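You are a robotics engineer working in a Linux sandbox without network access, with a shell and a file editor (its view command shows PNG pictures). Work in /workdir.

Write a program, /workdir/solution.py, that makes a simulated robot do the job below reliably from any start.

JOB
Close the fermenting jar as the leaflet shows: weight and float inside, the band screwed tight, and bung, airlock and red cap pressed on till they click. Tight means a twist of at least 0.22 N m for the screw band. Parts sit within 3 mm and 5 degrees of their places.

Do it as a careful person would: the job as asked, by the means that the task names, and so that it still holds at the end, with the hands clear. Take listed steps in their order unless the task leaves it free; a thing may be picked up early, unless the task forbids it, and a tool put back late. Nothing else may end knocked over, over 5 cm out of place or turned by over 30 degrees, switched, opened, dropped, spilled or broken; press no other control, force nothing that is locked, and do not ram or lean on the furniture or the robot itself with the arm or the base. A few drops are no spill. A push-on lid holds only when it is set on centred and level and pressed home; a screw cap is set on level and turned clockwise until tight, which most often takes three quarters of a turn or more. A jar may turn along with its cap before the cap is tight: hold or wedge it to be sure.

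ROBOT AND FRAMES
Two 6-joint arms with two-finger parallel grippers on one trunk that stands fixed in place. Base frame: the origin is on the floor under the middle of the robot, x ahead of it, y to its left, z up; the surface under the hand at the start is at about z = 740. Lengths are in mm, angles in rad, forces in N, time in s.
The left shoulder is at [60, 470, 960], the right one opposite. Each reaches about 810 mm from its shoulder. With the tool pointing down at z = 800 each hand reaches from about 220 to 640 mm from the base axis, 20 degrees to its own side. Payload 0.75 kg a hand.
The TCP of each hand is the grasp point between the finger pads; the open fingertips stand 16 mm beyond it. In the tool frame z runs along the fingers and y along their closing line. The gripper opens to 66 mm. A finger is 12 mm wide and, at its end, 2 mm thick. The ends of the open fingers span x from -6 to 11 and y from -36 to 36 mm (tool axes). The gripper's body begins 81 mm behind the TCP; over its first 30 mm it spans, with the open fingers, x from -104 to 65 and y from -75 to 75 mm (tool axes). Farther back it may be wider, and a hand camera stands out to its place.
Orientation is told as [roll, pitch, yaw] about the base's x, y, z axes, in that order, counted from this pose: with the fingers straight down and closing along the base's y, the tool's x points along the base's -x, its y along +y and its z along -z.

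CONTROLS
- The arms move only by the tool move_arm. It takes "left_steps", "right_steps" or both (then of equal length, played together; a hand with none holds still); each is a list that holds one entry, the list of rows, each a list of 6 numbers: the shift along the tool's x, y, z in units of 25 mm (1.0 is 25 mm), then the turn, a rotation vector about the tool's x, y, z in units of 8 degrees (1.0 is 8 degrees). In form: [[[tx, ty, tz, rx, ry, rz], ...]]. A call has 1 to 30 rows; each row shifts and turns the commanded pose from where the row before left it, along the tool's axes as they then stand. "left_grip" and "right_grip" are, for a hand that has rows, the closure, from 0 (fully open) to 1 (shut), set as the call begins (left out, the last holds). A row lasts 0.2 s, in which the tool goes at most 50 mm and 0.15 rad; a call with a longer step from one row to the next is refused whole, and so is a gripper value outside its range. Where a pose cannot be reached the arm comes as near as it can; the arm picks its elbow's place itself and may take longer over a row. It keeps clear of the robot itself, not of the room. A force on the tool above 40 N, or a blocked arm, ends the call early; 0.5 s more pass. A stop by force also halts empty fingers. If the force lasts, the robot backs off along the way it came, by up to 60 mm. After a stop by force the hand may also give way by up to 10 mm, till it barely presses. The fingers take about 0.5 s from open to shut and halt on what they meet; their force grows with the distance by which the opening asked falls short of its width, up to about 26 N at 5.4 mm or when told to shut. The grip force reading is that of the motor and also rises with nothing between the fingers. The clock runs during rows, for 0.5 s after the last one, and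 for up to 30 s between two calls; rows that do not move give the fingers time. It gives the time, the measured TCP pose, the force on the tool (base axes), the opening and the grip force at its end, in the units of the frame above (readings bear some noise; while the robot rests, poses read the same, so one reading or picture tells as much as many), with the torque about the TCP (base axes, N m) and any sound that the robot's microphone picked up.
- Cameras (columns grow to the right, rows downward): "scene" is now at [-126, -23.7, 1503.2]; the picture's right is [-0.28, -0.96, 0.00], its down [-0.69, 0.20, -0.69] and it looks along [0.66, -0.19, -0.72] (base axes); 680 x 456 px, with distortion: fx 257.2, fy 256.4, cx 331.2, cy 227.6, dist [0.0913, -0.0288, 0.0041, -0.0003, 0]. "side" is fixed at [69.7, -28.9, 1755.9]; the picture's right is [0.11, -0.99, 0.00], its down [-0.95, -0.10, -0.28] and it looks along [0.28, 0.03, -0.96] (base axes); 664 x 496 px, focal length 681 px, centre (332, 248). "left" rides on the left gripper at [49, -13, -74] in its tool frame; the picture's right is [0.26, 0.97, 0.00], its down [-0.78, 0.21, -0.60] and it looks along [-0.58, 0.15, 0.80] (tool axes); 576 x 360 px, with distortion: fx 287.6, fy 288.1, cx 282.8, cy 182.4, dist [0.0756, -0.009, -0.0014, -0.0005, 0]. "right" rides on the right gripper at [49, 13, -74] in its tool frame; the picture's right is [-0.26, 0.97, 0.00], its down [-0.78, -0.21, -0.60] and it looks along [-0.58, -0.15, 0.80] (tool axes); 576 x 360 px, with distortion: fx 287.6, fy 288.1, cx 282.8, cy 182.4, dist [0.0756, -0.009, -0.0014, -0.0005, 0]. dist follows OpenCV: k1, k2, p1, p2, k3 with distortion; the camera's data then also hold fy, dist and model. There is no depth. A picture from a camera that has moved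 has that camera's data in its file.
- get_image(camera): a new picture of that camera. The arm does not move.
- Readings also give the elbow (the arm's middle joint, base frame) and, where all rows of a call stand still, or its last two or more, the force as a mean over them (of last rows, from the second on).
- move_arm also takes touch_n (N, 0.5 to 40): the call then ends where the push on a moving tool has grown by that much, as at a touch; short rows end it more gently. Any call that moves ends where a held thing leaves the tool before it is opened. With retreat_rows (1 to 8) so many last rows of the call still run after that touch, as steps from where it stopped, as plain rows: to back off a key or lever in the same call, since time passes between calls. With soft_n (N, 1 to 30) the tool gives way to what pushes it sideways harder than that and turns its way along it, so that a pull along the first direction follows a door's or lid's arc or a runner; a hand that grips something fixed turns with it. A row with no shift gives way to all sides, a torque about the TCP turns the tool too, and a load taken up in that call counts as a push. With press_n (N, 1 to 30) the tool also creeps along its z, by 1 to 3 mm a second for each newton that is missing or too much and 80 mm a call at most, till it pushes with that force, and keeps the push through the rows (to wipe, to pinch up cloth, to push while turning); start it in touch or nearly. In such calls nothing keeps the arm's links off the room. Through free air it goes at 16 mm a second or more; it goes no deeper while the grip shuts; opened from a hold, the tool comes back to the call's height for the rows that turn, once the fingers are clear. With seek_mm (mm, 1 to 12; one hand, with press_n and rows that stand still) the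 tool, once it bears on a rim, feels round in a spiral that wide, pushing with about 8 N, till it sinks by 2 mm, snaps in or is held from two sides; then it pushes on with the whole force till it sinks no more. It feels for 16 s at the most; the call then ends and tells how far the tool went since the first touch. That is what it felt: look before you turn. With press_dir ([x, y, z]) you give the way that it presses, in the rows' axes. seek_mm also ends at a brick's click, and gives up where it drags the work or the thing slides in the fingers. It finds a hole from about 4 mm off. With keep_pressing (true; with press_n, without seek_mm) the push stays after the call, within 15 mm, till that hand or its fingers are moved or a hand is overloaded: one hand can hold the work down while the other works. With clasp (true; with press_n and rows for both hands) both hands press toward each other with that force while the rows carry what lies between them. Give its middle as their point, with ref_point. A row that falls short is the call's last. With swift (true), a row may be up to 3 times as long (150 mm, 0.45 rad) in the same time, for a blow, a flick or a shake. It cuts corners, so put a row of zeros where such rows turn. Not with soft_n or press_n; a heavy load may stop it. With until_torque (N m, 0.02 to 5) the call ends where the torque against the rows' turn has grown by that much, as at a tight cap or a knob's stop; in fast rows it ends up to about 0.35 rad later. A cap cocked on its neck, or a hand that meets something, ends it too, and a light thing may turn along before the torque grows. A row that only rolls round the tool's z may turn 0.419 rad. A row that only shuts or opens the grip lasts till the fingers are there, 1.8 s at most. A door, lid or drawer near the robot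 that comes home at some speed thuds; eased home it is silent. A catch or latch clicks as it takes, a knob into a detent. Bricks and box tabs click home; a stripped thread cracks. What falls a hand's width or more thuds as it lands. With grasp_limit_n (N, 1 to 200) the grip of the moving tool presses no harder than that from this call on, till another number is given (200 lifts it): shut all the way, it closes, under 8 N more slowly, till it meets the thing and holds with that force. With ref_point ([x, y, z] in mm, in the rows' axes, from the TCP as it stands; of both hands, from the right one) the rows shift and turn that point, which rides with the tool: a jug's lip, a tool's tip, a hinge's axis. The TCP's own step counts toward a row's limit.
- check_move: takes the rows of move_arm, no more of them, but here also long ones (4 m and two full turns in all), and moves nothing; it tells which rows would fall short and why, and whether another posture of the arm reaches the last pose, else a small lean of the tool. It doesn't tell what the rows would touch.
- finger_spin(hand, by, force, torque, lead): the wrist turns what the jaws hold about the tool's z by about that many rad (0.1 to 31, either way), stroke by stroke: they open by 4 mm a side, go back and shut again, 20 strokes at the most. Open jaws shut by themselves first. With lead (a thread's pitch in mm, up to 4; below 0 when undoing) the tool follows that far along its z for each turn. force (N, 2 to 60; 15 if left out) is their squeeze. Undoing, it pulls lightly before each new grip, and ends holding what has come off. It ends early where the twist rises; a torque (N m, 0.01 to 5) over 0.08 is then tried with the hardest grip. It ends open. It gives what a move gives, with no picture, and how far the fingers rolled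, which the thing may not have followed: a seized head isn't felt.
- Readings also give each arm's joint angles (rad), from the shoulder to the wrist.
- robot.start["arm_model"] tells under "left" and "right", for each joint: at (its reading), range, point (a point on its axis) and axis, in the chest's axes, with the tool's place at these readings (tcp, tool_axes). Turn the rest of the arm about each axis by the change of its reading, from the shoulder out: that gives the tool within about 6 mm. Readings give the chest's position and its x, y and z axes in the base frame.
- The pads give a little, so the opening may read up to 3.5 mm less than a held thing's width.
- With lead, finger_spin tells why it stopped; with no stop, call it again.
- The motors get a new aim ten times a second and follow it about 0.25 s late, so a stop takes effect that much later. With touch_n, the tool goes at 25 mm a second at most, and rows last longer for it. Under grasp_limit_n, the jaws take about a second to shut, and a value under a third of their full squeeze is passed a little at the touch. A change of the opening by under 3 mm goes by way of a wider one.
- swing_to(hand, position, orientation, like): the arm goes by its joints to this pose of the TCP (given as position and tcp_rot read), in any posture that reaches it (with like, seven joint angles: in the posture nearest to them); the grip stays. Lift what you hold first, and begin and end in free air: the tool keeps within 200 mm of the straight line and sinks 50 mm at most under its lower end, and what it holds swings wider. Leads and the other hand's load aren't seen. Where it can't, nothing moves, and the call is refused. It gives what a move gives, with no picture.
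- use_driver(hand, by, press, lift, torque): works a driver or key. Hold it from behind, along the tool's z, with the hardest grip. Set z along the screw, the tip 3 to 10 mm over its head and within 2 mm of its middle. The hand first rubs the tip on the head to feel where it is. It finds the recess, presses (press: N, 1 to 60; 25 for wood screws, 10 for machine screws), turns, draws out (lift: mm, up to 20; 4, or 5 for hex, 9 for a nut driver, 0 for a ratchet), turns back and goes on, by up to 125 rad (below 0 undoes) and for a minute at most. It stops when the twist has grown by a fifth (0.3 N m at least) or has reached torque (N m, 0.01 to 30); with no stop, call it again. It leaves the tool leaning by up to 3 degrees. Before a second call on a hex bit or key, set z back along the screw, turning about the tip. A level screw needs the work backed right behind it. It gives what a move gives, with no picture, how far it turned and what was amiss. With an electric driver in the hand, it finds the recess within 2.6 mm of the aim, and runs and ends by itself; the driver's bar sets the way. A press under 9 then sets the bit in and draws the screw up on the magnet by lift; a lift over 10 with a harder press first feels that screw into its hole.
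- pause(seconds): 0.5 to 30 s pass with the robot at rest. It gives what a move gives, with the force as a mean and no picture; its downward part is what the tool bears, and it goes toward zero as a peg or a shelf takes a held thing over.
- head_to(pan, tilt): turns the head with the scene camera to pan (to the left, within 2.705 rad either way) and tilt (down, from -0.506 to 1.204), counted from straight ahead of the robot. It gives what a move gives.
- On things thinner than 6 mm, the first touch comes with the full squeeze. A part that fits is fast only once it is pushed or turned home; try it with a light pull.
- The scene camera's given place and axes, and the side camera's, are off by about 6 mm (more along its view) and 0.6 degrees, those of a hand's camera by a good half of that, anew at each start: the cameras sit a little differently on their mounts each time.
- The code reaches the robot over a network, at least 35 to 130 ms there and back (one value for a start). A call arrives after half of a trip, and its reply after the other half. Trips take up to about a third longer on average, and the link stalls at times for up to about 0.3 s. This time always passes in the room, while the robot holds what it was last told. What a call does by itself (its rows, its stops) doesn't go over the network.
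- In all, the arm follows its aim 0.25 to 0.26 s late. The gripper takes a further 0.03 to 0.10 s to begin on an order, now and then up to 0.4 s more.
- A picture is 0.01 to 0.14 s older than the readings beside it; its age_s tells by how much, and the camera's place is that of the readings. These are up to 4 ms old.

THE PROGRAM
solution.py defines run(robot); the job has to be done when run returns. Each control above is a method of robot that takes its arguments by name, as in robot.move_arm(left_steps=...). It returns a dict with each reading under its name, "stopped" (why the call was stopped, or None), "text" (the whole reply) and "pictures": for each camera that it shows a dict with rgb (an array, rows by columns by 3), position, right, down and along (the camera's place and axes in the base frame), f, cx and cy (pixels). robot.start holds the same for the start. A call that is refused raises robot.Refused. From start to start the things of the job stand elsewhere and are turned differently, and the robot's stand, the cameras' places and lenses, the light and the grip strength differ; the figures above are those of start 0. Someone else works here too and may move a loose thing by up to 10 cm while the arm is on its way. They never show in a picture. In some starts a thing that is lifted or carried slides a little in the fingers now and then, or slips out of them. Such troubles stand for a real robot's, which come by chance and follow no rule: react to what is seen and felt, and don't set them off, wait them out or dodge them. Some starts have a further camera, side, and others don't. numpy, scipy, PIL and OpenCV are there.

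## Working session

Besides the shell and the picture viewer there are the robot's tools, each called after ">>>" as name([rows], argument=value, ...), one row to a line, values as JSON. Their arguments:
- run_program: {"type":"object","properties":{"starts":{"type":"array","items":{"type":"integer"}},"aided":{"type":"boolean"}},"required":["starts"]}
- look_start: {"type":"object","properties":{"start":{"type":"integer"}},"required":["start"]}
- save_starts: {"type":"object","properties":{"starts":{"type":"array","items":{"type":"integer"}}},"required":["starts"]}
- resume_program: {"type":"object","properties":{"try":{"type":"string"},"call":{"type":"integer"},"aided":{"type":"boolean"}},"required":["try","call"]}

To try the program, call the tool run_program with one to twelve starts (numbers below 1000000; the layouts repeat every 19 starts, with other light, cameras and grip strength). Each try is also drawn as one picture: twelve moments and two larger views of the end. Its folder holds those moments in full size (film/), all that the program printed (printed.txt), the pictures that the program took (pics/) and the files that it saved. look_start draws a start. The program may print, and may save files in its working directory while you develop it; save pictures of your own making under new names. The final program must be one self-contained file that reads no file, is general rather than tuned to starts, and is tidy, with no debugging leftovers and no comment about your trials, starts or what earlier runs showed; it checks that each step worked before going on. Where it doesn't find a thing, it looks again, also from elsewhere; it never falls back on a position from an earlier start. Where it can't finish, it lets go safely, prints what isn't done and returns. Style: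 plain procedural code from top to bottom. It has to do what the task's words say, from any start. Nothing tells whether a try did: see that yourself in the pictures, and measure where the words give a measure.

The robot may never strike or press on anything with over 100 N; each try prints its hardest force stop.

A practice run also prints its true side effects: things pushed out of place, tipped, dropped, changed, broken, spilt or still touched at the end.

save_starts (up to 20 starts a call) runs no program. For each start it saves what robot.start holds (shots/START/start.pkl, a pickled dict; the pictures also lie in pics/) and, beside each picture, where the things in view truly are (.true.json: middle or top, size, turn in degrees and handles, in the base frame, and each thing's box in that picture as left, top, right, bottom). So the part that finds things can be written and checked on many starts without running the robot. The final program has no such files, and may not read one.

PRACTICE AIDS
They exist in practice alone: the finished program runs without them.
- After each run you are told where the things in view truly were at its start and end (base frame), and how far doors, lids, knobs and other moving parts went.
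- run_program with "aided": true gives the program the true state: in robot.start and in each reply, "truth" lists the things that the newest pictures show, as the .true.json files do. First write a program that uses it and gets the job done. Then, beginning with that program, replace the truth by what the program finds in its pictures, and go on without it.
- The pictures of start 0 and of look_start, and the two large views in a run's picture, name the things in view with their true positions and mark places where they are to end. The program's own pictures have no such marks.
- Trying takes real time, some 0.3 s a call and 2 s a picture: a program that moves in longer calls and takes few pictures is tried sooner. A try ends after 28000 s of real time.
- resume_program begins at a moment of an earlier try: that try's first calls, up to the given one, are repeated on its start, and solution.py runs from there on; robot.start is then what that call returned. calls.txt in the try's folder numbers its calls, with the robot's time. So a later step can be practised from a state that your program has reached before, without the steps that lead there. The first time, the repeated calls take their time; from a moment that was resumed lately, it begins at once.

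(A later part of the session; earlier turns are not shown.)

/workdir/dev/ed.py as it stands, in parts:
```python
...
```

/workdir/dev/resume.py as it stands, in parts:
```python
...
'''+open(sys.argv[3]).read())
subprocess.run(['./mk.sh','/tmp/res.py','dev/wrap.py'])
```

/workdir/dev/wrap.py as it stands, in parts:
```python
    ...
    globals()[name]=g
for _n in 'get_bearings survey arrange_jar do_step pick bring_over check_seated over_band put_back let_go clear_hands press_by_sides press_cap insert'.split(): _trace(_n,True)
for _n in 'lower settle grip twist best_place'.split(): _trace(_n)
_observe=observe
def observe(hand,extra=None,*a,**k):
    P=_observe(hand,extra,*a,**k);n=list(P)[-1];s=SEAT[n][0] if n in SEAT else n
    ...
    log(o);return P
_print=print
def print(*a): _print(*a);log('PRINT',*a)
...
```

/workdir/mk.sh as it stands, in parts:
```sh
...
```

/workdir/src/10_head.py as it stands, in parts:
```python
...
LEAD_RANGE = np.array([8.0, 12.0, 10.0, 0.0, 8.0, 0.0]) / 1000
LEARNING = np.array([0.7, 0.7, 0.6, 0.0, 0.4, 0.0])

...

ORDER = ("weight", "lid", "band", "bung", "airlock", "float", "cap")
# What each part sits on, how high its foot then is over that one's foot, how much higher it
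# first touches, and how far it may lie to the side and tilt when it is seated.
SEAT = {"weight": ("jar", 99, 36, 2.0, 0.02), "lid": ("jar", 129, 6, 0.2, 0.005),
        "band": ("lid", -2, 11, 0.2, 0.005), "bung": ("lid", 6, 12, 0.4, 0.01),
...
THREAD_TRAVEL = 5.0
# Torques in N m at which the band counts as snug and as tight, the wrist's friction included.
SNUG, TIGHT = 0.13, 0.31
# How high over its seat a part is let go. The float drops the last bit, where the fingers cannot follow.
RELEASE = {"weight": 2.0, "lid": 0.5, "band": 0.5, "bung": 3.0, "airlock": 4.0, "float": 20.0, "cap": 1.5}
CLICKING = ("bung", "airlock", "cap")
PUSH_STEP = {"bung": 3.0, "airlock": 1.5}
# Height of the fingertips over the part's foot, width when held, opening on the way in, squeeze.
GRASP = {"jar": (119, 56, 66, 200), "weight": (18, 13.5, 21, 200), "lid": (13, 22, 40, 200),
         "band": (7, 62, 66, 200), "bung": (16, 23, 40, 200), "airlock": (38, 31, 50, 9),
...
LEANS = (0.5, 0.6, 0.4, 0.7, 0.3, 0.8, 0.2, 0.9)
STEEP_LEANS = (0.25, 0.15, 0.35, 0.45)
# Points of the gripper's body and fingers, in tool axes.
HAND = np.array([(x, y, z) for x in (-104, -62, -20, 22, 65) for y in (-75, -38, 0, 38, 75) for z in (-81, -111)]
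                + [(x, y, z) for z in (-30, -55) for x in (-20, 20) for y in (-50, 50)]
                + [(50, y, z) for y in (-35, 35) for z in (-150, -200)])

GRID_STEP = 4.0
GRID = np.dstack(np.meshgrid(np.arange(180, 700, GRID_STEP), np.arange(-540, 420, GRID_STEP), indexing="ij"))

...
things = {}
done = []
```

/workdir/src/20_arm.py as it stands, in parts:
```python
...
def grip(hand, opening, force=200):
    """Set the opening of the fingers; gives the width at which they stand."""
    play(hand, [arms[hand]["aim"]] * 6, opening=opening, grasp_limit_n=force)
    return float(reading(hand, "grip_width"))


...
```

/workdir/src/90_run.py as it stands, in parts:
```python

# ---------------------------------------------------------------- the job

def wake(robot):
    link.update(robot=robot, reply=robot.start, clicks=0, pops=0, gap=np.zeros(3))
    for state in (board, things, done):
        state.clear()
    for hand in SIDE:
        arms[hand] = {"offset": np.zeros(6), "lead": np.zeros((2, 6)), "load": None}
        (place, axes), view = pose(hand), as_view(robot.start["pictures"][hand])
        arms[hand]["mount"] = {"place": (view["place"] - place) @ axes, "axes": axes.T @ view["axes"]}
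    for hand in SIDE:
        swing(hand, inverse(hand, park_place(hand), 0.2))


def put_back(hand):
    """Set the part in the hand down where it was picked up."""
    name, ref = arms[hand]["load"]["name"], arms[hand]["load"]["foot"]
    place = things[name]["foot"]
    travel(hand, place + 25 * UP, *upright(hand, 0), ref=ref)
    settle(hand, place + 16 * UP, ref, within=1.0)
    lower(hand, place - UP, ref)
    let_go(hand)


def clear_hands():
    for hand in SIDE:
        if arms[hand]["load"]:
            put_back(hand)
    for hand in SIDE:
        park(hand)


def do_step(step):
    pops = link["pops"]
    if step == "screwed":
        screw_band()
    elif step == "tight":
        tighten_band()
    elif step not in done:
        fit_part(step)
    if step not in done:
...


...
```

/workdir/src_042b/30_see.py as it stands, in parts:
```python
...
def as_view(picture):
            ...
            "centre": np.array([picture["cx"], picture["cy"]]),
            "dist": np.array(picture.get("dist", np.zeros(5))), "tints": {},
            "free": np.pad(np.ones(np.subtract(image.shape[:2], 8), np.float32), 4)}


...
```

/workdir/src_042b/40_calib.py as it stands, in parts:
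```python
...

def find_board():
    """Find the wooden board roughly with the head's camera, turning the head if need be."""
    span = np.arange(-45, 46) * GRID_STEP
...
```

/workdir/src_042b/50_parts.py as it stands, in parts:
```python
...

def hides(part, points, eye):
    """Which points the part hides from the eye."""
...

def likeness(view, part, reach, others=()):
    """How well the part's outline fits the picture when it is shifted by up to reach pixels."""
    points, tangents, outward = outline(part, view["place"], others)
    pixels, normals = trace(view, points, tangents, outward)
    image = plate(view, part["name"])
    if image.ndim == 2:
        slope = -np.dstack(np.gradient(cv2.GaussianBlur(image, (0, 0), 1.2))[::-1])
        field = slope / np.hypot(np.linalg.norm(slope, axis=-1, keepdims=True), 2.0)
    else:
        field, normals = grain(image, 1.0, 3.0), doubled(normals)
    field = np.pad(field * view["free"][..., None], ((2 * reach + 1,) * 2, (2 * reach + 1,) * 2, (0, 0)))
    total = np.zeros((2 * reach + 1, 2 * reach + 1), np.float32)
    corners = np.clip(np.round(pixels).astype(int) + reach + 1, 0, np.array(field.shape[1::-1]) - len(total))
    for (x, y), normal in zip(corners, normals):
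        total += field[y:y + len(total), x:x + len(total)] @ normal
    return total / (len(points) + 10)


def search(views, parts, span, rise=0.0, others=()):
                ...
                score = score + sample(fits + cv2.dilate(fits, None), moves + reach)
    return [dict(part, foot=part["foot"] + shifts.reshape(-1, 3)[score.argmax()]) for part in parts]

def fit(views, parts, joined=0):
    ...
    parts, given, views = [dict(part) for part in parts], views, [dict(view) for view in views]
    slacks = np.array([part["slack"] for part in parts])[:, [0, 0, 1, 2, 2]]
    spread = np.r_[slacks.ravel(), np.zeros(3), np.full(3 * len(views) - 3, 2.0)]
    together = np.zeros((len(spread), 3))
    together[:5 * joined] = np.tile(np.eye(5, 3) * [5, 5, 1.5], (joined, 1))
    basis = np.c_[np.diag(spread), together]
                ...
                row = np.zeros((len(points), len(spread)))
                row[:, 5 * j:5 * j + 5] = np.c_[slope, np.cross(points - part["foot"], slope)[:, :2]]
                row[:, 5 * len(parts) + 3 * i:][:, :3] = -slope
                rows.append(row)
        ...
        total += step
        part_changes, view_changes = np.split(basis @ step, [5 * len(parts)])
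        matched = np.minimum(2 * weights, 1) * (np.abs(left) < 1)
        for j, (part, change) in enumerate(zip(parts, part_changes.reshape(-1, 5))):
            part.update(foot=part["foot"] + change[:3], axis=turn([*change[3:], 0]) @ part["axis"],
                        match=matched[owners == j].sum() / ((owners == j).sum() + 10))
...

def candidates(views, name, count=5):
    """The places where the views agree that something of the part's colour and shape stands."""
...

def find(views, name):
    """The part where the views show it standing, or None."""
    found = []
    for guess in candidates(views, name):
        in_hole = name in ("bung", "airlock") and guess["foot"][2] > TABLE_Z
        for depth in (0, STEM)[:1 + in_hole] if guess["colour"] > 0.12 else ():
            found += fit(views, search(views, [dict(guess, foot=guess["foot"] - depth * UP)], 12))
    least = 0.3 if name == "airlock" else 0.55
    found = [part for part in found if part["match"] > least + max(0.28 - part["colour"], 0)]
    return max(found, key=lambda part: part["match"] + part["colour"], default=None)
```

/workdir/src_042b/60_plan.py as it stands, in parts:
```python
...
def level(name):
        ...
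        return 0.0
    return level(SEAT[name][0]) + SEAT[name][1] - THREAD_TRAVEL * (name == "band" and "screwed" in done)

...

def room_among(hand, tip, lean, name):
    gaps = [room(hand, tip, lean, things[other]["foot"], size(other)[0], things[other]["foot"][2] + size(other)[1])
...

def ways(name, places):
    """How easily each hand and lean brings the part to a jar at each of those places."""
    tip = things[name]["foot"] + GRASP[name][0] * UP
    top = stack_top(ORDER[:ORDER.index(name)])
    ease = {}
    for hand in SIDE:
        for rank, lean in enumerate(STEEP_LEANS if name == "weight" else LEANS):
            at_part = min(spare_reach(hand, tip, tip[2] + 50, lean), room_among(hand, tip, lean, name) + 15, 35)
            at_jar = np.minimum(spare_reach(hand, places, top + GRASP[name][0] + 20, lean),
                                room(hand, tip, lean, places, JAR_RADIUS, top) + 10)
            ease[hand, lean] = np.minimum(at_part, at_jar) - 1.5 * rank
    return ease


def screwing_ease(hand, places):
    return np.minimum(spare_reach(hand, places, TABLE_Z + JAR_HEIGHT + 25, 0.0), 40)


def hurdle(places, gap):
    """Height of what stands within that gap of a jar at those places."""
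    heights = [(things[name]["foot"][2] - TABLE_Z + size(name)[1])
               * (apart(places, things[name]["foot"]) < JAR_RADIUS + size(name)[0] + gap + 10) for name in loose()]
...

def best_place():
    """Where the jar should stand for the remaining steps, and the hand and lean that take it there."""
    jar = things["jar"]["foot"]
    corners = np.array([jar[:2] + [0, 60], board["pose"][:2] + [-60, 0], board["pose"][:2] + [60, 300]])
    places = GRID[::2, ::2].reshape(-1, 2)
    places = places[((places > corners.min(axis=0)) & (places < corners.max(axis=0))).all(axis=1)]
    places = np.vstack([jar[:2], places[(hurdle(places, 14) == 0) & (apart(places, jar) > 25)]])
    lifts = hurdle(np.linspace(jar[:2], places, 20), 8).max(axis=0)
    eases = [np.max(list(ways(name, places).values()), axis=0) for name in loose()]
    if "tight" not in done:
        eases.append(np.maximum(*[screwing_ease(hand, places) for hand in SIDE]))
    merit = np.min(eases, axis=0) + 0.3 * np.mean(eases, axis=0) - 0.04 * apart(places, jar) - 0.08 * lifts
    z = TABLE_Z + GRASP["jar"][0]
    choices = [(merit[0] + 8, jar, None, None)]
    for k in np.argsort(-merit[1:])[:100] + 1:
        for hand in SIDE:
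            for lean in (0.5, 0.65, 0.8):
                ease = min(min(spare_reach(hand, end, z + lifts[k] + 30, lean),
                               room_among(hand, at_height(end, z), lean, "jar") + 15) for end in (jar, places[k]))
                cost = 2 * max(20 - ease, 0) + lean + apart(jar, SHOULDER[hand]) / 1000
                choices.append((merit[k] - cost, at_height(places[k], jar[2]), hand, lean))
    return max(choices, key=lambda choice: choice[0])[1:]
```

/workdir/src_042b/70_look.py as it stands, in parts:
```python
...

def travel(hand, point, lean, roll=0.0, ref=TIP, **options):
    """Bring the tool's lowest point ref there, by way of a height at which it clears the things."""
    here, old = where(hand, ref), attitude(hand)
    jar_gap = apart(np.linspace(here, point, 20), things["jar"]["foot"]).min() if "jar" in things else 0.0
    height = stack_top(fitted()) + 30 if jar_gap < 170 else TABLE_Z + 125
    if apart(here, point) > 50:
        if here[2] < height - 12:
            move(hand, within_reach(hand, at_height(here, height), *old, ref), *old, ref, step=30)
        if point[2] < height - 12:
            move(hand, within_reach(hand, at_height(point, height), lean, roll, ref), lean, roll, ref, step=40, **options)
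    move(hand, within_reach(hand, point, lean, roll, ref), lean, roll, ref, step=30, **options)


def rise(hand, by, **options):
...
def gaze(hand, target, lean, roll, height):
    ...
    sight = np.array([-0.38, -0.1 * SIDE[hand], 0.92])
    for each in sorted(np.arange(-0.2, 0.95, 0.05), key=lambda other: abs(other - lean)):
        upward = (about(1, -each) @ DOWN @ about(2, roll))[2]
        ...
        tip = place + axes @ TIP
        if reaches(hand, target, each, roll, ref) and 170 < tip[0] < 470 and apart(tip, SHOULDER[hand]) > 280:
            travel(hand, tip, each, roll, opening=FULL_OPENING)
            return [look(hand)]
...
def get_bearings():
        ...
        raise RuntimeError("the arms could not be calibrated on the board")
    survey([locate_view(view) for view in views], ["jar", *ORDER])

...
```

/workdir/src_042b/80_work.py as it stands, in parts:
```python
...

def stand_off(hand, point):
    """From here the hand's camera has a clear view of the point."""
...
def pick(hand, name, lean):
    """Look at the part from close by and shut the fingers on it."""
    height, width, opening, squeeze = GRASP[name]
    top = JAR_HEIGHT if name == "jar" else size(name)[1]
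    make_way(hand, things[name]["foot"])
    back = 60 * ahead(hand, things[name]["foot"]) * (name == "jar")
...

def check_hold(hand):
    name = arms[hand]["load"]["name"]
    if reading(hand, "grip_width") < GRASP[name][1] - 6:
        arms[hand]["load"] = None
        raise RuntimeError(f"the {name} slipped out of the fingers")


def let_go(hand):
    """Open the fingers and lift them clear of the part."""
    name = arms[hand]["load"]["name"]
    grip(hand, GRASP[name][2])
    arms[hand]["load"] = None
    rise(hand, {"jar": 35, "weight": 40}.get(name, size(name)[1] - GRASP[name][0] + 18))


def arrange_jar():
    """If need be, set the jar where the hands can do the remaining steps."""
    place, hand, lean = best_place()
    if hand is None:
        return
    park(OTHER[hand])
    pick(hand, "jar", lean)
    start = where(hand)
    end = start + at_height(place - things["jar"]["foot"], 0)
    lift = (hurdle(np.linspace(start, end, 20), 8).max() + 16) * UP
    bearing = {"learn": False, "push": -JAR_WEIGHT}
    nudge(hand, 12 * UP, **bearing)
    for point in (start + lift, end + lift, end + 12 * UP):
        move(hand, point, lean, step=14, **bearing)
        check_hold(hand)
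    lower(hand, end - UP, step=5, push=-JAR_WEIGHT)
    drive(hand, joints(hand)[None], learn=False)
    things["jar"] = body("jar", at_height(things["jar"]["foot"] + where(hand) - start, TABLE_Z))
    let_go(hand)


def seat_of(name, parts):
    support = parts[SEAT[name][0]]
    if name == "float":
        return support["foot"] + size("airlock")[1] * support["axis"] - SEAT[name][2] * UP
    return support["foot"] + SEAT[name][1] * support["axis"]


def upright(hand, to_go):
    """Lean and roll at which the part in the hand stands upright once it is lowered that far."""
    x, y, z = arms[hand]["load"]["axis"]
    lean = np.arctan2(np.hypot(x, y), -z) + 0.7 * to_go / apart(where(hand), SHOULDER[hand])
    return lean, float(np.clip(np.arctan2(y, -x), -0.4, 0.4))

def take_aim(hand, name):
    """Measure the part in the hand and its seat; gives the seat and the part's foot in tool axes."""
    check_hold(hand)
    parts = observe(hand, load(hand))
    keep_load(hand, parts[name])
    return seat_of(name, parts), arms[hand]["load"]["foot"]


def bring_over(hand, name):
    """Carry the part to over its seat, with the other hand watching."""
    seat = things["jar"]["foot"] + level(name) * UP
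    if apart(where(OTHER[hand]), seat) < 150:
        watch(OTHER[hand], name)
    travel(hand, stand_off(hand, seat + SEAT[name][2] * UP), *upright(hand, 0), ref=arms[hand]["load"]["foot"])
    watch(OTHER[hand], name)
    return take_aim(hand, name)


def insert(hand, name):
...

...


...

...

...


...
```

```bash
cd /workdir && cat > /tmp/e2.py <<'E'
exec(open('/workdir/dev/ed.py').read())
# ---- head
sub('10','LEARNING = np.array([0.7, 0.7,','LEARNING = np.array([0.6, 0.55,')
sub('10','''# Torques in N m at which the band counts as snug and as tight, the wrist's friction included.
SNUG, TIGHT = 0.13, 0.31
''','''# The torque in N m at which the band counts as tight, the wrist's friction included.
TIGHT = 0.32
''')
sub('10','CLICKING = ("bung", "airlock", "cap")','''# A push on the cap also reaches the airlock, so the cap is tried first.
CLICKING = ("bung", "cap", "airlock")
SLENDER = ("bung", "airlock", "float")''')
sub('10','PUSH_STEP = {"bung": 3.0, "airlock": 1.5}','''# Steps of the push that makes a part click, and a squeeze so light that the part can then right itself.
PUSH_STEP = {"bung": 2.5, "airlock": 1.5}
LIGHT_SQUEEZE = 6''')
sub('10','"jar": (119, 56, 66, 200)','"jar": (119, 58.5, 66, 200)')
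sub('10','''STEEP_LEANS = (0.25, 0.15, 0.35, 0.45)
''','''STEEP_LEANS = (0.25, 0.15, 0.35, 0.45)
TOPPLED_LEANS = (0.2, 0.4, 0.6, -0.6, 0.5, -0.5, 0.0, 0.7, -0.7, -0.3)
FLATTEST_LEAN = 1.15
''')
sub('10','''done = []
''','''lost = []
done = []
''')
sub('10','''ORDER = ("weight", "lid", "band", "bung", "airlock", "float", "cap")
''','''ORDER = ("weight", "lid", "band", "bung", "airlock", "float", "cap")
STEPS = ("calibration", "jar's place", *ORDER[:3], "screwing", *ORDER[3:])
TRIES = 5
''')
# ---- parts
sub('50','''def hides(''','''def girth(name):
    """The heights between which the part is widest."""
    levels = [z for r, z in PROFILE[name] if r > size(name)[0] - 3]
    return min(levels), max(levels)


def toppled(part):
    return part["axis"][2] < 0.8


def bulk(part):
    """The top's middle and the radius of an upright cylinder that holds the part."""
    radius, height = (JAR_RADIUS, JAR_HEIGHT) if part["name"] == "jar" else size(part["name"])
    slant = np.hypot(*part["axis"][:2])
    middle = part["foot"] + height / 2 * part["axis"]
    return middle + (height / 2 * abs(part["axis"][2]) + radius * slant) * UP, max(radius, height / 2 * slant)


def hides(''')
fn('likeness','''
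def likeness(view, part, reach, others=()):
    """How well the part's outline fits the picture when it is shifted by up to reach pixels."""
    points, tangents, outward = outline(part, view["place"], others)
    pixels, normals = trace(view, points, tangents, outward)
    if part["name"] in GLASSY:
        slope = -np.dstack(np.gradient(cv2.GaussianBlur(plate(view, part["name"]), (0, 0), 1.2))[::-1])
        field = slope / np.hypot(np.linalg.norm(slope, axis=-1, keepdims=True), 2.0)
    else:
        field, normals = view["grain"], doubled(normals)
    field = np.pad(field * view["free"][..., None], ((2 * reach + 1,) * 2, (2 * reach + 1,) * 2, (0, 0)))
    total = np.zeros((2 * reach + 1, 2 * reach + 1), np.float32)
    corners = np.clip(np.round(pixels).astype(int) + reach + 1, 0, np.array(field.shape[1::-1]) - len(total))
    for (x, y), normal in zip(corners, normals):
        total += field[y:y + len(total), x:x + len(total)] @ normal
    return total / (len(points) + 10)
''')
sub('30','"dist": np.array(picture.get("dist", np.zeros(5))), "tints": {},','"dist": np.array(picture.get("dist", np.zeros(5))), "tints": {}, "grain": grain(image),')
fn('grain','''
def grain(image):
    """The direction of the edges as a doubled angle, of length 1 where an edge is clear."""
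    dy, dx = np.gradient(cv2.GaussianBlur(image, (0, 0), 1.0), axis=(0, 1))
    power = (dx * dx + dy * dy).sum(axis=-1, keepdims=True) + 9
    return np.dstack([(dx * dx - dy * dy).sum(axis=-1), 2 * (dx * dy).sum(axis=-1)]) / power
''')
sub('50','''    return [dict(part, foot=part["foot"] + shifts.reshape(-1, 3)[score.argmax()]) for part in parts]''',
'''    return [dict(part, foot=part["foot"] + shifts.reshape(-1, 3)[score.argmax()], score=score.max()) for part in parts]


def ranked(views, guesses, span, rise=0.0, others=()):
    """Several guesses at one part, each shifted to where it fits, the best first."""
    found = [search(views, [guess], span, rise, others)[0] for guess in guesses]
    return sorted(found, key=lambda part: -part["score"])''')
sub('50','''    slacks = np.array([part["slack"] for part in parts])[:, [0, 0, 1, 2, 2]]
    spread = np.r_[slacks.ravel(), np.zeros(3), np.full(3 * len(views) - 3, 2.0)]
    together = np.zeros((len(spread), 3))
    together[:5 * joined] = np.tile(np.eye(5, 3) * [5, 5, 1.5], (joined, 1))''','''    slacks = [np.repeat([*part["slack"], 0.2], [2, 1, 2, 1]) for part in parts]
    spread = np.r_[np.ravel(slacks), np.zeros(3), np.full(3 * len(views) - 3, 2.0)]
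    together = np.zeros((len(spread), 3))
    together[:6 * joined] = np.tile(np.eye(6, 3) * [5, 5, 1.5], (joined, 1))''')
sub('50','''                row[:, 5 * j:5 * j + 5] = np.c_[slope, np.cross(points - part["foot"], slope)[:, :2]]
                row[:, 5 * len(parts) + 3 * i:][:, :3] = -slope''','''                row[:, 6 * j:6 * j + 6] = np.c_[slope, np.cross(points - part["foot"], slope)]
                row[:, 6 * len(parts) + 3 * i:][:, :3] = -slope''')
sub('50','[5 * len(parts)])','[6 * len(parts)])')
sub('50','part_changes.reshape(-1, 5)','part_changes.reshape(-1, 6)')
sub('50','turn([*change[3:], 0])','turn(change[3:])')
fn('candidates','''
def candidates(views, name, lying, count):
    """The spots where the views agree that something of the part's colour and size rests, with their scores."""
    radius = size(name)[0]
    low, high = (radius, radius) if lying else girth(name)
    spots = np.dstack([GRID, ground(GRID)]).astype(np.float32)
    total, sightings = 0.0, 1.0
    for view in views:
        away = unit((spots - view["place"]) * [1, 1, 0])
        across = np.cross(UP, away)
        rims = [(-away, low, -1), (away, high, 1), (across, (low + high) / 2, 0), (-across, (low + high) / 2, 0)]
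        colour, contrasts, seen = np.maximum(tint(view, COLOUR[name]), -0.2), [], 1.0
        for outward, z, rise in rims:
            inner, outer = (project(view, spots + (radius + gap) * outward + (z + gap * rise) * UP)
                            for gap in ((-5, 16) if lying else (-3, 5)))
            contrasts.append(sample(colour, inner) - sample(colour, outer))
            seen = seen * sample(view["free"], inner) * sample(view["free"], outer)
        total, sightings = total + seen * np.sort(contrasts, axis=0)[:3].mean(axis=0), sightings + seen
    score, found = total / sightings, []
    for _ in range(count):
        found.append((spots.reshape(-1, 3)[score.argmax()], score.max()))
        score[apart(GRID, found[-1][0]) < 25] = -9
    return [(spot, colour) for spot, colour in found if colour > 0.12]


def postures(name, spot, lying):
    """The ways in which the part may stand at that spot, or those in which it may rest there toppled."""
    radius, height = size(name)
    if not lying:
        in_hole = name in ("bung", "airlock") and spot[2] > TABLE_Z
        return [body(name, spot - depth * UP) for depth in (0, STEM)[:1 + in_hole]]
    axes = [about(2, k * np.pi / 8)[0] for k in range(16)]
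    return ([body(name, spot + radius * UP - np.mean(girth(name)) * axis, axis, (5.0, 1.5, 0.02)) for axis in axes]
            + [body(name, spot + height * UP, -UP)] * (name == "bung"))


def recognise(views, guesses):
    """The best of several guesses at one part, fitted to the views."""
    return max((fit(views, [part])[0] for part in ranked(views, guesses, 12)[:3]), key=lambda part: part["match"])
''')
fn('find','''
def find(views, name):
    """The part where the views show it, or None. One that was seen before may be there still, or have toppled."""
    found = [dict(recognise(views, [things[name]]), colour=0.2)] if name in things else []
    for lying in (False, True)[:1 + (name in things and name in SLENDER)]:
        found += [dict(recognise(views, postures(name, spot, lying)), colour=colour)
                  for spot, colour in candidates(views, name, lying, 5 - 2 * lying)]
    least = 0.3 if name == "airlock" else 0.55
    found = [part for part in found if part["match"] > least + max(0.28 - part["colour"], 0)]
    return max(found, key=lambda part: part["match"] + part["colour"], default=None)
''')
# ---- plan
sub('60','"screwed" in done','"screwing" in done')
sub('60','"tight" not in done','"screwing" not in done')
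fn('stack','''
def stack(without=None):
    """The jar and the parts on it, as they ought to stand."""
    foot = at_height(things["jar"]["foot"], TABLE_Z)
    return [body("jar", foot, slack=(0.5, 0.5, 0.003))] + [
        body(name, foot + level(name) * UP, slack=(SEAT[name][3], 0.7, SEAT[name][4]))
        for name in fitted() if name != without]
''')
fn('room','''
def hand_points(hand, tip, lean, roll=0.0):
    place, axes = forward(hand, inverse(hand, tip, lean, roll))
    return place + HAND @ axes.T


def room(points, places, radius, top):
    """The gap between the hand's points and upright cylinders standing at those places."""
    return np.maximum(apart(np.asarray(places)[..., None, :], points) - radius, points[:, 2] - top).min(axis=-1)
''')
fn('room_among','''
def ease_at(hand, name, tip, lean, roll=0.0):
    """The least of the spare reach and of the room round the hand while it holds that thing there.
    The far side of the table, where the leaflet stands, is left alone."""
    points = hand_points(hand, tip, lean, roll)
    gaps = [(points[:, 2] - ground(points)).min() + 5, max(tip[0] + 110, 540) - points[:, 0].max()]
    for top, radius in (bulk(things[other]) for other in loose() if other != name):
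        gaps.append(room(points, top, radius, top[2]))
    return min(spare_reach(hand, tip, tip[2] + 50, lean), min(gaps) + 15, 35)


def grasp_point(part):
    return part["foot"] + (GRASP[part["name"]][0] + 3) * part["axis"]
''')
fn('ways','''
def ways(name, places):
    """How easily each hand, lean and roll brings the part to a jar at each of those places.
    A toppled part that the hand could not hold upright must be laid down anew, and even that has a limit."""
    part, top = things[name], stack_top(ORDER[:ORDER.index(name)])
    tip, ease = grasp_point(part), {}
    for hand in SIDE:
        for rank, lean in enumerate(TOPPLED_LEANS if toppled(part) else STEEP_LEANS if name == "weight" else LEANS):
            x, y, z = part["axis"] @ forward(hand, inverse(hand, tip, lean))[1]
            roll, erect = float(np.clip(np.arctan2(-y, -x), -2.9, 2.9)), np.arctan2(np.hypot(x, y), -z)
            at_jar = np.minimum(spare_reach(hand, places, top + GRASP[name][0] + 20, min(erect, FLATTEST_LEAN)),
                                room(hand_points(hand, tip, lean, roll), places, JAR_RADIUS, top) + 10)
            cost = 1.5 * rank + 30 * abs(np.sin(lean) * np.sin(roll)) + 28 * (erect > FLATTEST_LEAN) + 99 * (erect > 2.5)
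            ease[hand, lean, roll] = np.minimum(ease_at(hand, name, tip, lean, roll), at_jar) - cost
    return ease


def best_way(name):
    ease = ways(name, things["jar"]["foot"])
    return max(ease, key=ease.get)
''')
fn('hurdle','''
def hurdle(places, gap, without=None):
    """Height of the loose parts that stand within that gap of those places."""
    bulks = [bulk(things[name]) for name in loose() if name != without]
    return np.max([0 * places[..., 0]] + [(top[2] - TABLE_Z) * (apart(places, top) < radius + gap) for top, radius in bulks], axis=0)


def jar_hurdle(places, gap):
    return np.maximum(hurdle(places, JAR_RADIUS + gap + 10), BOARD[2] * (beyond_board(places) < JAR_RADIUS + gap))


def work_area():
    """Places that lie between the board and the jar, and so on the table."""
    corners = np.array([things["jar"]["foot"][:2] + [0, 60], board["pose"][:2] - 60, board["pose"][:2] + [60, 300]])
    places = GRID[::2, ::2].reshape(-1, 2)
    return places[((places > corners.min(axis=0)) & (places < corners.max(axis=0))).all(axis=1)]


def free_spot(hand, name, leans):
    """A level spot at which the hand, with each of those leans, has room for that thing."""
    places, jar = work_area(), things["jar"]["foot"]
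    edge = beyond_board(places)
    clear = (edge > 45) if name == "jar" else (np.abs(edge) > 45) & (apart(places, jar) > 100)
    choices = []
    for place in places[clear & (hurdle(places, 50, name) == 0)][::2]:
        tip = at_height(place, ground(place) + 15)
        ease = min(min(ease_at(hand, name, tip, lean), room(hand_points(hand, tip, lean), jar, JAR_RADIUS, stack_top(fitted())))
                   for lean in leans)
        choices.append((ease - 0.02 * abs(apart(place, SHOULDER[hand]) - 400), at_height(place, ground(place))))
    if not choices:
        raise RuntimeError(f"there is no room to put the {name} down")
    return max(choices, key=lambda choice: choice[0])[1]
''')
fn('best_place','''
def best_place():
    """Where the jar should stand for the remaining steps, and the hand and lean that take it there.
    Once it holds parts, it is moved only for a good reason."""
    jar, places = things["jar"]["foot"], work_area()
    places = places[(jar_hurdle(places, 14) == 0) & (apart(places, jar) > 25) & (places[:, 1] > board["pose"][1])]
    places = np.vstack([jar[:2], places])
    lifts = jar_hurdle(np.linspace(jar[:2], places, 20), 8).max(axis=0)
    eases = [np.max(list(ways(name, places).values()), axis=0) for name in loose()]
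    if "screwing" not in done:
        eases.append(np.maximum(*[screwing_ease(hand, places) for hand in SIDE]))
    merit = np.min(eases, axis=0) + 0.3 * np.mean(eases, axis=0) - 0.04 * apart(places, jar) - 0.08 * lifts
    choices = [(merit[0] + (30 if fitted() else 8), jar, None, None)]
    for k in np.argsort(-merit[1:])[:100] + 1:
        for hand in SIDE:
            for lean in (0.8,) if "airlock" in done else (0.5, 0.65, 0.8):
                ease = min(ease_at(hand, "jar", at_height(end, TABLE_Z + GRASP["jar"][0]), lean) for end in (jar, places[k]))
                cost = 2 * max(20 - ease, 0) + lean + apart(jar, SHOULDER[hand]) / 1000
                choices.append((merit[k] - cost, at_height(places[k], jar[2]), hand, lean))
    return max(choices, key=lambda choice: choice[0])[1:]
''')
# ---- look
fn('travel','''
def travel(hand, point, lean, roll=0.0, ref=TIP, **options):
    """Bring the tool's lowest point ref there, by way of a height at which it clears the things."""
    here, old = where(hand, ref), attitude(hand)
    near_jar = "jar" in lost or apart(np.linspace(here, point, 20), things["jar"]["foot"]).min() < 170
    height = stack_top(fitted()) + 30 if near_jar else TABLE_Z + 125
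    if apart(here, point) > 50 or abs(roll - old[1]) > 0.6:
        if here[2] < height - 12:
            move(hand, within_reach(hand, at_height(here, height), *old, ref), *old, ref, step=30)
        if point[2] < height - 12:
            move(hand, within_reach(hand, at_height(point, height), lean, roll, ref), lean, roll, ref, step=40, **options)
    move(hand, within_reach(hand, point, lean, roll, ref), lean, roll, ref, step=30, **options)
''')
fn('watch','''
def watch(hand, distance=170, also=()):
    """Set the hand beside the jar so that its camera sees the parts on it."""
    point = at_height(things["jar"]["foot"], stack_top([*fitted(), *also]) + 30)
    point -= distance * ahead(hand, point)
    if np.linalg.norm(where(hand) - point) > 20:
        travel(hand, point, 0.5, opening=FULL_OPENING)
''')
sub('70','np.arange(-0.2, 0.95, 0.05)','np.arange(-0.4, 0.95, 0.05)')
sub('70','''apart(tip, SHOULDER[hand]) > 280:
            travel(hand, tip, each, roll, opening=FULL_OPENING)''','''apart(tip, SHOULDER[hand]) > 270:
            travel(hand, tip, each, roll, opening=None if held(hand) else FULL_OPENING)''')
sub('70','''    survey([locate_view(view) for view in views], ["jar", *ORDER])''','''    survey([locate_view(view) for view in views])''')
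fn('survey','''
def survey(views):
    """Find the lost things: in these views, then round where they last were, then all over the table."""
    targets = [things[name]["foot"] + [*shift, 0] for name in lost if name in things for shift in NEARBY]
    targets += [at_height(board["pose"], TABLE_Z + 40) + [*shift, 0] for shift in ALL_OVER]
    for target in [None, *targets]:
        for hand in SIDE if target is not None else ():
            park(OTHER[hand])
            views = views + gaze(hand, target, 0.2, 0.0, max(stack_top(fitted()) + 50, 960))
        for name in list(lost) if views else ():
            if part := find(views, name):
                things[name] = part
                lost.remove(name)
        if not lost:
            return
    raise RuntimeError(f"not found: {', '.join(lost)}")


def lose(name):
    """Note that a thing has to be looked for, and give up what was being done."""
    if name not in lost:
        lost.append(name)
    raise RuntimeError(f"the {name} is not where it should be")
''')
sub('10','''GRID_STEP = 4.0
''','''# Where to look for a lost thing: from its last place, and from the board's middle.
NEARBY = ((0, 0), (-80, 0), (50, 80), (50, -80))
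ALL_OVER = ((50, 200), (50, -50), (100, 350), (150, 50), (50, -220), (-80, 150), (-80, -100))
GRID_STEP = 4.0
''')
fn('observe','''
def observe(hand, guesses=()):
    """Measure the jar with its parts, and a further part for which there are guesses, with both
    hands' cameras. This also refines the small gap between the two arms' calibrations."""
    views = [look(hand), look(OTHER[hand])]
    views[1]["place"] = views[1]["place"] + SIDE[hand] * link["gap"]
    known = stack(guesses and guesses[0]["name"])
    extra = ranked(views, guesses, 7, 7, known)[:1]
    parts = fit(views, search(views, known, 12, 4, extra) + extra, len(known))
    if max(part["match"] for part in parts[:len(known)]) < 0.4:
        lose("jar")
    things["jar"] = parts[0]
    link["gap"] = link["gap"] + 0.7 * SIDE[hand] * views[1]["drift"]
    return {part["name"]: part for part in parts}
''')
# ---- work
fn('stand_off','''
def stand_off(hand, point, lean, roll=0.0):
    """From here the hand's camera has a clear view of the point."""
    camera = forward(hand, inverse(hand, point, lean, roll))[1] @ (arms[hand]["mount"]["place"] * [1, 0, 1] - TIP)
    return point + at_height(0.43 * camera, 30)
''')
fn('pick','''
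def inspect(hand, name, lean, roll=0.0):
    """Look at a thing from close by, with the hand turned as for picking it up."""
    part, top = things[name], bulk(things[name])[0]
    make_way(hand, top)
    back = 60 * ahead(hand, top) * (name == "jar")
    travel(hand, stand_off(hand, top, lean, roll) - back, lean, roll, opening=FULL_OPENING)
    guesses = [body(name, part["foot"], part["axis"])]
    if toppled(part):
        middle = part["foot"] + np.mean(girth(name)) * part["axis"]
        guesses += [each for lying in (False, True) for each in postures(name, at_height(middle, ground(middle)), lying)]
    part = recognise([look(hand)], guesses)
    if part["match"] < 0.4:
        lose(name)
    things[name] = part


def pick(hand, name, lean, roll=0.0):
    """Bring the fingers down round the thing and shut them."""
    part, (_, width, opening, squeeze) = things[name], GRASP[name]
    tip = grasp_point(part) + 3 * (np.sin(lean) * ahead(hand, part["foot"]) - np.cos(lean) * UP)
    tip[2] = max(tip[2], ground(tip) + 6)
    above = at_height(tip, bulk(part)[0][2] + 10 + 25 * abs(np.sin(lean) * np.sin(roll)))
    move(hand, above + 4 * UP, lean, roll, opening=opening)
    settle(hand, above, within=0.6 if opening - width < 8 else 1.2)
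    if lower(hand, tip, step=9) > 3 + 2 * toppled(part) or abs(grip(hand, 0, squeeze) - width) > 4:
        grip(hand, opening)
        rise(hand, 25)
        lose(name)
    keep_load(hand, part)
    if toppled(part):
        gripped = arms[hand]["load"]
        gripped.update(foot=gripped["foot"] * [1, 0, 1], axis=unit(gripped["axis"] * [1, 0, 1]))
''')
fn('check_hold','''
def check_hold(hand):
    name = held(hand)
    if reading(hand, "grip_width") < GRASP[name][1] - 7:
        things[name] = body(name, at_height(where(hand), ground(where(hand))))
        arms[hand]["load"] = None
        lose(name)
''')
fn('let_go','''
def let_go(hand):
    """Open the fingers and lift them clear of the thing."""
    part = things[held(hand)] = load(hand)
    grip(hand, GRASP[part["name"]][2])
    arms[hand]["load"] = None
    rise(hand, bulk(part)[0][2] - where(hand)[2] + (32 if part["name"] == "weight" else 18))


def set_down(hand):
    """Put what the hand holds on a free spot: upright if the hand can, else lying with its top ahead."""
    check_hold(hand)
    name, ref = held(hand), arms[hand]["load"]["foot"]
    lean = upright(hand, 0)[0]
    lying = lean > 1.0
    lean -= lying * np.pi / 2
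    foot = free_spot(hand, name, (lean, -0.6) if lying else (lean,))
    foot += lying * (size(name)[0] * UP - np.mean(girth(name)) * ahead(hand, foot))
    make_way(hand, foot)
    travel(hand, foot + 20 * UP, lean, ref=ref)
    check_hold(hand)
    lower(hand, foot - UP, ref)
    let_go(hand)


def fetch(name):
    """Pick a part up so that it can be held upright, and give the hand that has it."""
    for _ in range(7):
        hand, lean, roll = best_way(name)
        expected = things[name]["axis"]
        inspect(hand, name, lean, roll)
        if things[name]["axis"] @ expected > np.cos(0.15):
            pick(hand, name, lean, roll)
            rise(hand, 25)
            check_hold(hand)
            if upright(hand, 0)[0] < FLATTEST_LEAN + 0.1:
                return hand
            set_down(hand)
    raise RuntimeError(f"the {name} could not be taken upright")
''')
fn('arrange_jar','''
def arrange_jar():
    """If need be, set the jar where the hands can do the remaining steps."""
    if not loose() or ("band" in done and "screwing" not in done):
        return
    place, hand, lean = best_place()
    if hand is None:
        return
    park(OTHER[hand])
    inspect(hand, "jar", lean)
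    pick(hand, "jar", lean)
    start = where(hand)
    end = start + at_height(place - things["jar"]["foot"], 0)
    lift = (jar_hurdle(np.linspace(start, end, 20), 8).max() + 16) * UP
    nudge(hand, 12 * UP)
    for point in (start + lift, end + lift, end + 12 * UP):
        move(hand, point, lean, step=14)
        check_hold(hand)
    lower(hand, end - UP, step=5)
    let_go(hand)
    things["jar"] = body("jar", place)
''')
fn('seat_of','''
def seat_of(name, parts):
    support = parts[SEAT[name][0]]
    if name == "float":
        return support["foot"] + size("airlock")[1] * support["axis"] - SEAT[name][2] * UP
    return support["foot"] + (level(name) - level(support["name"])) * support["axis"]
''')
fn('take_aim','''
def take_aim(hand, name):
    """Measure the part in the hand and its seat; gives the seat and the part's foot in tool axes.
    A tall part may have swung between the fingers."""
    check_hold(hand)
    part, tip = load(hand), where(hand)
    swings = [turn(angle * pose(hand)[1][:, 1]) for angle in ((0, -0.14, 0.14) if size(name)[1] > 40 else (0,))]
    parts = observe(hand, [dict(part, foot=tip + each @ (part["foot"] - tip), axis=each @ part["axis"]) for each in swings])
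    if parts[name]["match"] < 0.35:
        raise RuntimeError(f"the {name} has shifted in the fingers")
    keep_load(hand, parts[name])
    return seat_of(name, parts), arms[hand]["load"]["foot"]
''')
fn('bring_over','''
def bring_over(hand, name):
    """Carry the part to over its seat, with the other hand watching."""
    entrance = things["jar"]["foot"] + (level(name) + SEAT[name][2]) * UP
    if apart(where(OTHER[hand]), entrance) < 150:
        watch(OTHER[hand])
    travel(hand, stand_off(hand, entrance, LEANS[0]), *upright(hand, 0), ref=arms[hand]["load"]["foot"])
    watch(OTHER[hand])
    return take_aim(hand, name)
''')
fn('check_seated','''
def is_seated(hand, name):
    """Look whether a part that was let go on the jar sits in its place."""
    watch(OTHER[hand])
    watch(hand, 75, [name])
    seat = things["jar"]["foot"] + level(name) * UP
    parts = observe(hand, [body(name, foot, slack=(3.0, 3.0, 0.02)) for foot in (seat, things[name]["foot"])])
    if parts[name]["match"] < 0.35 and name not in done:
        lose(name)
    things[name] = parts[name]
    miss = parts[name]["foot"] - seat_of(name, parts)
    return (np.hypot(*miss[:2]) < (2.2 if name == "weight" else 4) and abs(miss[2]) < 2.8
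            and parts[name]["axis"][2] > np.cos(0.085))
''')
fn('fit_part','''
def fit_part(name):
    """Fetch a part and set it in its place."""
    if things[name]["foot"][2] > TABLE_Z + 90 and is_seated(best_way(name)[0], name):
        return
    hand = fetch(name)
    clicks = link["clicks"]
    seat, ref = insert(hand, name)
    if lower(hand, seat + RELEASE[name] * UP, ref, step=8 if name in ("weight", "float") else 3.5) > 4:
        rise(hand, 25)
        raise RuntimeError(f"the {name} was held up in its seat")
    if name == "weight":
        settle(hand, seat + RELEASE[name] * UP, ref, within=0.7)
    if name in PUSH_STEP and link["clicks"] == clicks:
        push_home(hand, name, ref)
    let_go(hand)
    if (name not in PUSH_STEP or link["clicks"] == clicks) and not is_seated(hand, name):
        raise RuntimeError(f"the {name} does not sit in its place")


def push_home(hand, name, ref):
    lower(hand, where(hand, ref) - 12 * UP, ref, step=PUSH_STEP[name], patience=4, grasp_limit_n=LIGHT_SQUEEZE)
''')
fn('over_band','''
def touch_band(hand, roll):
    """Set the fingertips on the band's top, with the tool on the band's axis."""
    watch(OTHER[hand], 235)
    top = things["jar"]["foot"] + (level("band") + size("band")[1]) * UP
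    travel(hand, top + 28 * UP, 0.0, attitude(hand)[1], ON_AXIS, opening=50)
    move(hand, top + 24 * UP, 0.0, roll, ON_AXIS)
    band = observe(hand, [body("band", top - (size("band")[1] + 2) * UP)])["band"]
    top = band["foot"] + size("band")[1] * UP
    move(hand, top + 12 * UP, 0.0, roll, ON_AXIS)
    settle(hand, top + 5 * UP, ON_AXIS, within=0.6)
    lower(hand, top - 4 * UP, ON_AXIS, step=3)
''')
sub('80','''    aim = q + arms[hand]["lead"].mean(axis=0) - push * levers(hand, q, ON_AXIS)[2] / STIFFNESS
''','''    aim = aim_for(hand, q, push=push)
''')
fn('screwing_hand','')
fn('tighten_band','')
fn('screw_band','''
def screw_band():
    """Turn the band with the fingertips on its top, till it is tight. Their push holds the jar against the table."""
    hand = max(SIDE, key=lambda each: screwing_ease(each, things["jar"]["foot"]))
    for stroke in range(3):
        touch_band(hand, -2.9)
        q, torques, push = planar(hand, where(hand, ON_AXIS), ON_AXIS), [0.0], 20 + 6 * stroke
        twist(hand, q, 0.0, push / 2)
        twist(hand, q, 0.0, push)
        for angle in [0.3] * 19 if stroke else [1.14] * 5:
            torques.append(twist(hand, q, angle, push))
            if min(torques[-2:]) > TIGHT:
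                break
        twist(hand, q, -0.03, push)
        twist(hand, q, 0.0, 0)
        rise(hand, 30)
        if min(torques[-2:]) > TIGHT:
            break
    done.append("screwing")
    if min(torques[-2:]) <= TIGHT or not is_seated(hand, "band"):
        done.remove("screwing")
        raise RuntimeError("the band is not screwed down tight")
''')
sub('80','watch(OTHER[hand], fitted()[-1])','watch(OTHER[hand])')
sub('80','watch(OTHER[hand], "cap")','watch(OTHER[hand])')
sub('80','''    move(hand, tip + UP, lean, step=15)
    settle(hand, tip, within=0.6)
    if abs(grip(hand, 0, squeeze) - width) < 3:
        lower(hand, where(hand) - 12 * UP, step=PUSH_STEP[name], patience=5)''','''    move(hand, tip + UP, lean, step=15, opening=opening)
    settle(hand, tip, within=0.6)
    if abs(grip(hand, 0, LIGHT_SQUEEZE) - width) < 4 and link["clicks"] == clicks:
        push_home(hand, name, TIP)''')
sub('80','''    height, width, opening, squeeze = GRASP[name]
    lean = 1.1
''','''    height, width, opening, _ = GRASP[name]
    lean, clicks = 1.1, link["clicks"]
''')
sub('80','stand_off(hand, at_height(jar, stack_top(ORDER)))','stand_off(hand, at_height(jar, stack_top(ORDER)), lean)')
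sub('80','''        start = joints(hand)
''','''        start = planar(hand, where(hand, HEEL), HEEL)
''')
sub('80','np.array([(start + down) / 2, down - np.eye(6)[1] * 1e-4, down, start]), learn=False)','[start, (start + down) / 2, down - np.eye(6)[1] * 1e-4, down, start], learn=False)')
sub('20','[arms[hand]["aim"]] * 6,','[arms[hand]["aim"]] * (5 if force > 8 else 9),')
open('/workdir/src/90_run.py','w').write('''

# ---------------------------------------------------------------- the job

def wake(robot):
    link.update(robot=robot, reply=robot.start, clicks=0, pops=0, gap=np.zeros(3))
    for state in (board, things, done):
        state.clear()
    lost[:] = ["jar", *ORDER]
    for hand in SIDE:
        arms[hand] = {"offset": np.zeros(6), "lead": np.zeros((2, 6)), "load": None, "aim": joints(hand)}
        (place, axes), view = pose(hand), as_view(robot.start["pictures"][hand])
        arms[hand]["mount"] = {"place": (view["place"] - place) @ axes, "axes": axes.T @ view["axes"]}


def withdraw(hand):
    """Bring the hand clear of the things; it keeps what it holds."""
    if not held(hand) and reading(hand, "finger_force") > 2:
        grip(hand, reading(hand, "grip_width") + 8)
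    park(hand)


def take_stock():
    """After a trouble: look for what is lost, free the hands and see that all is within their reach."""
    for hand in SIDE:
        withdraw(hand)
    if "calibration" in done:
        survey([])
        for hand in filter(held, SIDE):
            set_down(hand)
        arrange_jar()


def do_step(step):
    pops = link["pops"]
    if step == "calibration":
        get_bearings()
    elif step == "jar's place":
        arrange_jar()
    elif step == "screwing":
        screw_band()
    elif step not in done:
        fit_part(step)
    if step not in done:
        done.append(step)
    secure(pops)


def succeeds(action, *arguments):
    """Do something, and report a trouble that stops it."""
    try:
        action(*arguments)
    except (RuntimeError, link["robot"].Refused) as trouble:
        print(f"Trouble: {trouble}")
        return False
    return True


def run(robot):
    wake(robot)
    for number, step in enumerate(STEPS):
        if not any((attempt == 0 or succeeds(take_stock)) and succeeds(do_step, step) for attempt in range(TRIES)):
            print(f"Not done: {', '.join(STEPS[number:])}")
            break
    for hand in SIDE:
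        if held(hand):
            succeeds(set_down, hand)
        succeeds(withdraw, hand)
''')
sub('70','''    find_board()
    views = []''','''    for hand in SIDE:
        swing(hand, inverse(hand, park_place(hand), 0.2))
    find_board()
    views = []''')
sub('dev/wrap.py',"'get_bearings survey arrange_jar do_step pick bring_over check_seated over_band put_back let_go clear_hands press_by_sides press_cap insert'","'survey arrange_jar do_step inspect pick bring_over is_seated touch_band set_down let_go take_stock press_by_sides press_cap insert'")
sub('dev/wrap.py',"def observe(hand,extra=None,","def observe(hand,extra=(),")
sub('dev/wrap.py',"_print=print","""_find=find
def _say(p,n): return 'None' if not p else f"{p['foot']} ax {np.round(p['axis'],2).tolist()} m {p['match']:.2f} c {p.get('colour',0):.2f} mid {p['foot']+HT[n]/2*p['axis']}"
def _tr(n): return f"TRUE {TRUTH[n]['centre']} t{TRUTH[n]['tilt']}" if n in TRUTH else ''
def find(views,name):
    k=name in things;p=_find(views,name)
    if k or not p: log('   find',name,_say(p,name),_tr(name))
    return p
_inspect=inspect
def inspect(hand,name,*a):
    _inspect(hand,name,*a);log('   saw',_say(things[name],name),_tr(name))
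_print=print""")
E
python3 /tmp/e2.py && ./mk.sh dev/wrap.py && time python3 dev/dry.py 0 1 3 7 9 12 16
```

```text
1561 solution.py
0 ['cap'] 221 369
Traceback (most recent call last):
  File "<string>", line 77, in run
  File "solution.py", line 1479, in run
    succeeds(withdraw, hand)
    ~~~~~~~~^^^^^^^^^^^^^^^^
  File "solution.py", line 1463, in succeeds
    action(*arguments)
    ~~~~~~^^^^^^^^^^^^
  File "solution.py", line 1429, in withdraw
    if not held(hand) and reading(hand, "finger_force") > 2:
                          ~~~~~~~^^^^^^^^^^^^^^^^^^^^^^
  File "solution.py", line 177, in reading
    return np.array(link["reply"][f"{hand}_{name}"], float)
                    ~~~~~~~~~~~~~^^^^^^^^^^^^^^^^^^
KeyError: 'left_finger_force'

END 370 real 2

1 ['cap'] 231 390
Traceback (most recent call last):
  File "<string>", line 77, in run
  File "solution.py", line 1479, in run
    succeeds(withdraw, hand)
    ~~~~~~~~^^^^^^^^^^^^^^^^
  File "solution.py", line 1463, in succeeds
    action(*arguments)
    ~~~~~~^^^^^^^^^^^^
  File "solution.py", line 1429, in withdraw
    if not held(hand) and reading(hand, "finger_force") > 2:
                          ~~~~~~~^^^^^^^^^^^^^^^^^^^^^^
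  File "solution.py", line 177, in reading
    return np.array(link["reply"][f"{hand}_{name}"], float)
                    ~~~~~~~~~~~~~^^^^^^^^^^^^^^^^^^
KeyError: 'left_finger_force'

END 391 real 2

3 ['cap'] 237 405
Traceback (most recent call last):
  File "<string>", line 77, in run
  File "solution.py", line 1479, in run
    succeeds(withdraw, hand)
    ~~~~~~~~^^^^^^^^^^^^^^^^
  File "solution.py", line 1463, in succeeds
    action(*arguments)
    ~~~~~~^^^^^^^^^^^^
  File "solution.py", line 1429, in withdraw
    if not held(hand) and reading(hand, "finger_force") > 2:
                          ~~~~~~~^^^^^^^^^^^^^^^^^^^^^^
  File "solution.py", line 177, in reading
    return np.array(link["reply"][f"{hand}_{name}"], float)
                    ~~~~~~~~~~~~~^^^^^^^^^^^^^^^^^^
KeyError: 'left_finger_force'

END 406 real 2

7 ['cap'] 239 432
Traceback (most recent call last):
  File "<string>", line 77, in run
  File "solution.py", line 1479, in run
    succeeds(withdraw, hand)
    ~~~~~~~~^^^^^^^^^^^^^^^^
  File "solution.py", line 1463, in succeeds
    action(*arguments)
    ~~~~~~^^^^^^^^^^^^
  File "solution.py", line 1429, in withdraw
    if not held(hand) and reading(hand, "finger_force") > 2:
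                          ~~~~~~~^^^^^^^^^^^^^^^^^^^^^^
  File "solution.py", line 177, in reading
    return np.array(link["reply"][f"{hand}_{name}"], float)
                    ~~~~~~~~~~~~~^^^^^^^^^^^^^^^^^^
KeyError: 'left_finger_force'

END 432 real 2

9 ['cap'] 216 357
Traceback (most recent call last):
  File "<string>", line 77, in run
  File "solution.py", line 1479, in run
    succeeds(withdraw, hand)
    ~~~~~~~~^^^^^^^^^^^^^^^^
  File "solution.py", line 1463, in succeeds
    action(*arguments)
    ~~~~~~^^^^^^^^^^^^
  File "solution.py", line 1429, in withdraw
    if not held(hand) and reading(hand, "finger_force") > 2:
                          ~~~~~~~^^^^^^^^^^^^^^^^^^^^^^
  File "solution.py", line 177, in reading
    return np.array(link["reply"][f"{hand}_{name}"], float)
                    ~~~~~~~~~~~~~^^^^^^^^^^^^^^^^^^
KeyError: 'left_finger_force'

END 358 real 2

12 ['cap'] 221 379
Traceback (most recent call last):
  File "<string>", line 77, in run
  File "solution.py", line 1479, in run
    succeeds(withdraw, hand)
    ~~~~~~~~^^^^^^^^^^^^^^^^
  File "solution.py", line 1463, in succeeds
    action(*arguments)
    ~~~~~~^^^^^^^^^^^^
  File "solution.py", line 1429, in withdraw
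    if not held(hand) and reading(hand, "finger_force") > 2:
                          ~~~~~~~^^^^^^^^^^^^^^^^^^^^^^
  File "solution.py", line 177, in reading
    return np.array(link["reply"][f"{hand}_{name}"], float)
                    ~~~~~~~~~~~~~^^^^^^^^^^^^^^^^^^
KeyError: 'left_finger_force'

END 380 real 2

16 ['cap'] 236 395
Traceback (most recent call last):
  File "<string>", line 77, in run
  File "solution.py", line 1479, in run
    succeeds(withdraw, hand)
    ~~~~~~~~^^^^^^^^^^^^^^^^
  File "solution.py", line 1463, in succeeds
    action(*arguments)
    ~~~~~~^^^^^^^^^^^^
  File "solution.py", line 1429, in withdraw
    if not held(hand) and reading(hand, "finger_force") > 2:
                          ~~~~~~~^^^^^^^^^^^^^^^^^^^^^^
  File "solution.py", line 177, in reading
    return np.array(link["reply"][f"{hand}_{name}"], float)
                    ~~~~~~~~~~~~~^^^^^^^^^^^^^^^^^^
KeyError: 'left_finger_force'

END 396 real 2

real	0m16.821s
user	0m16.600s
sys	0m0.336s
```

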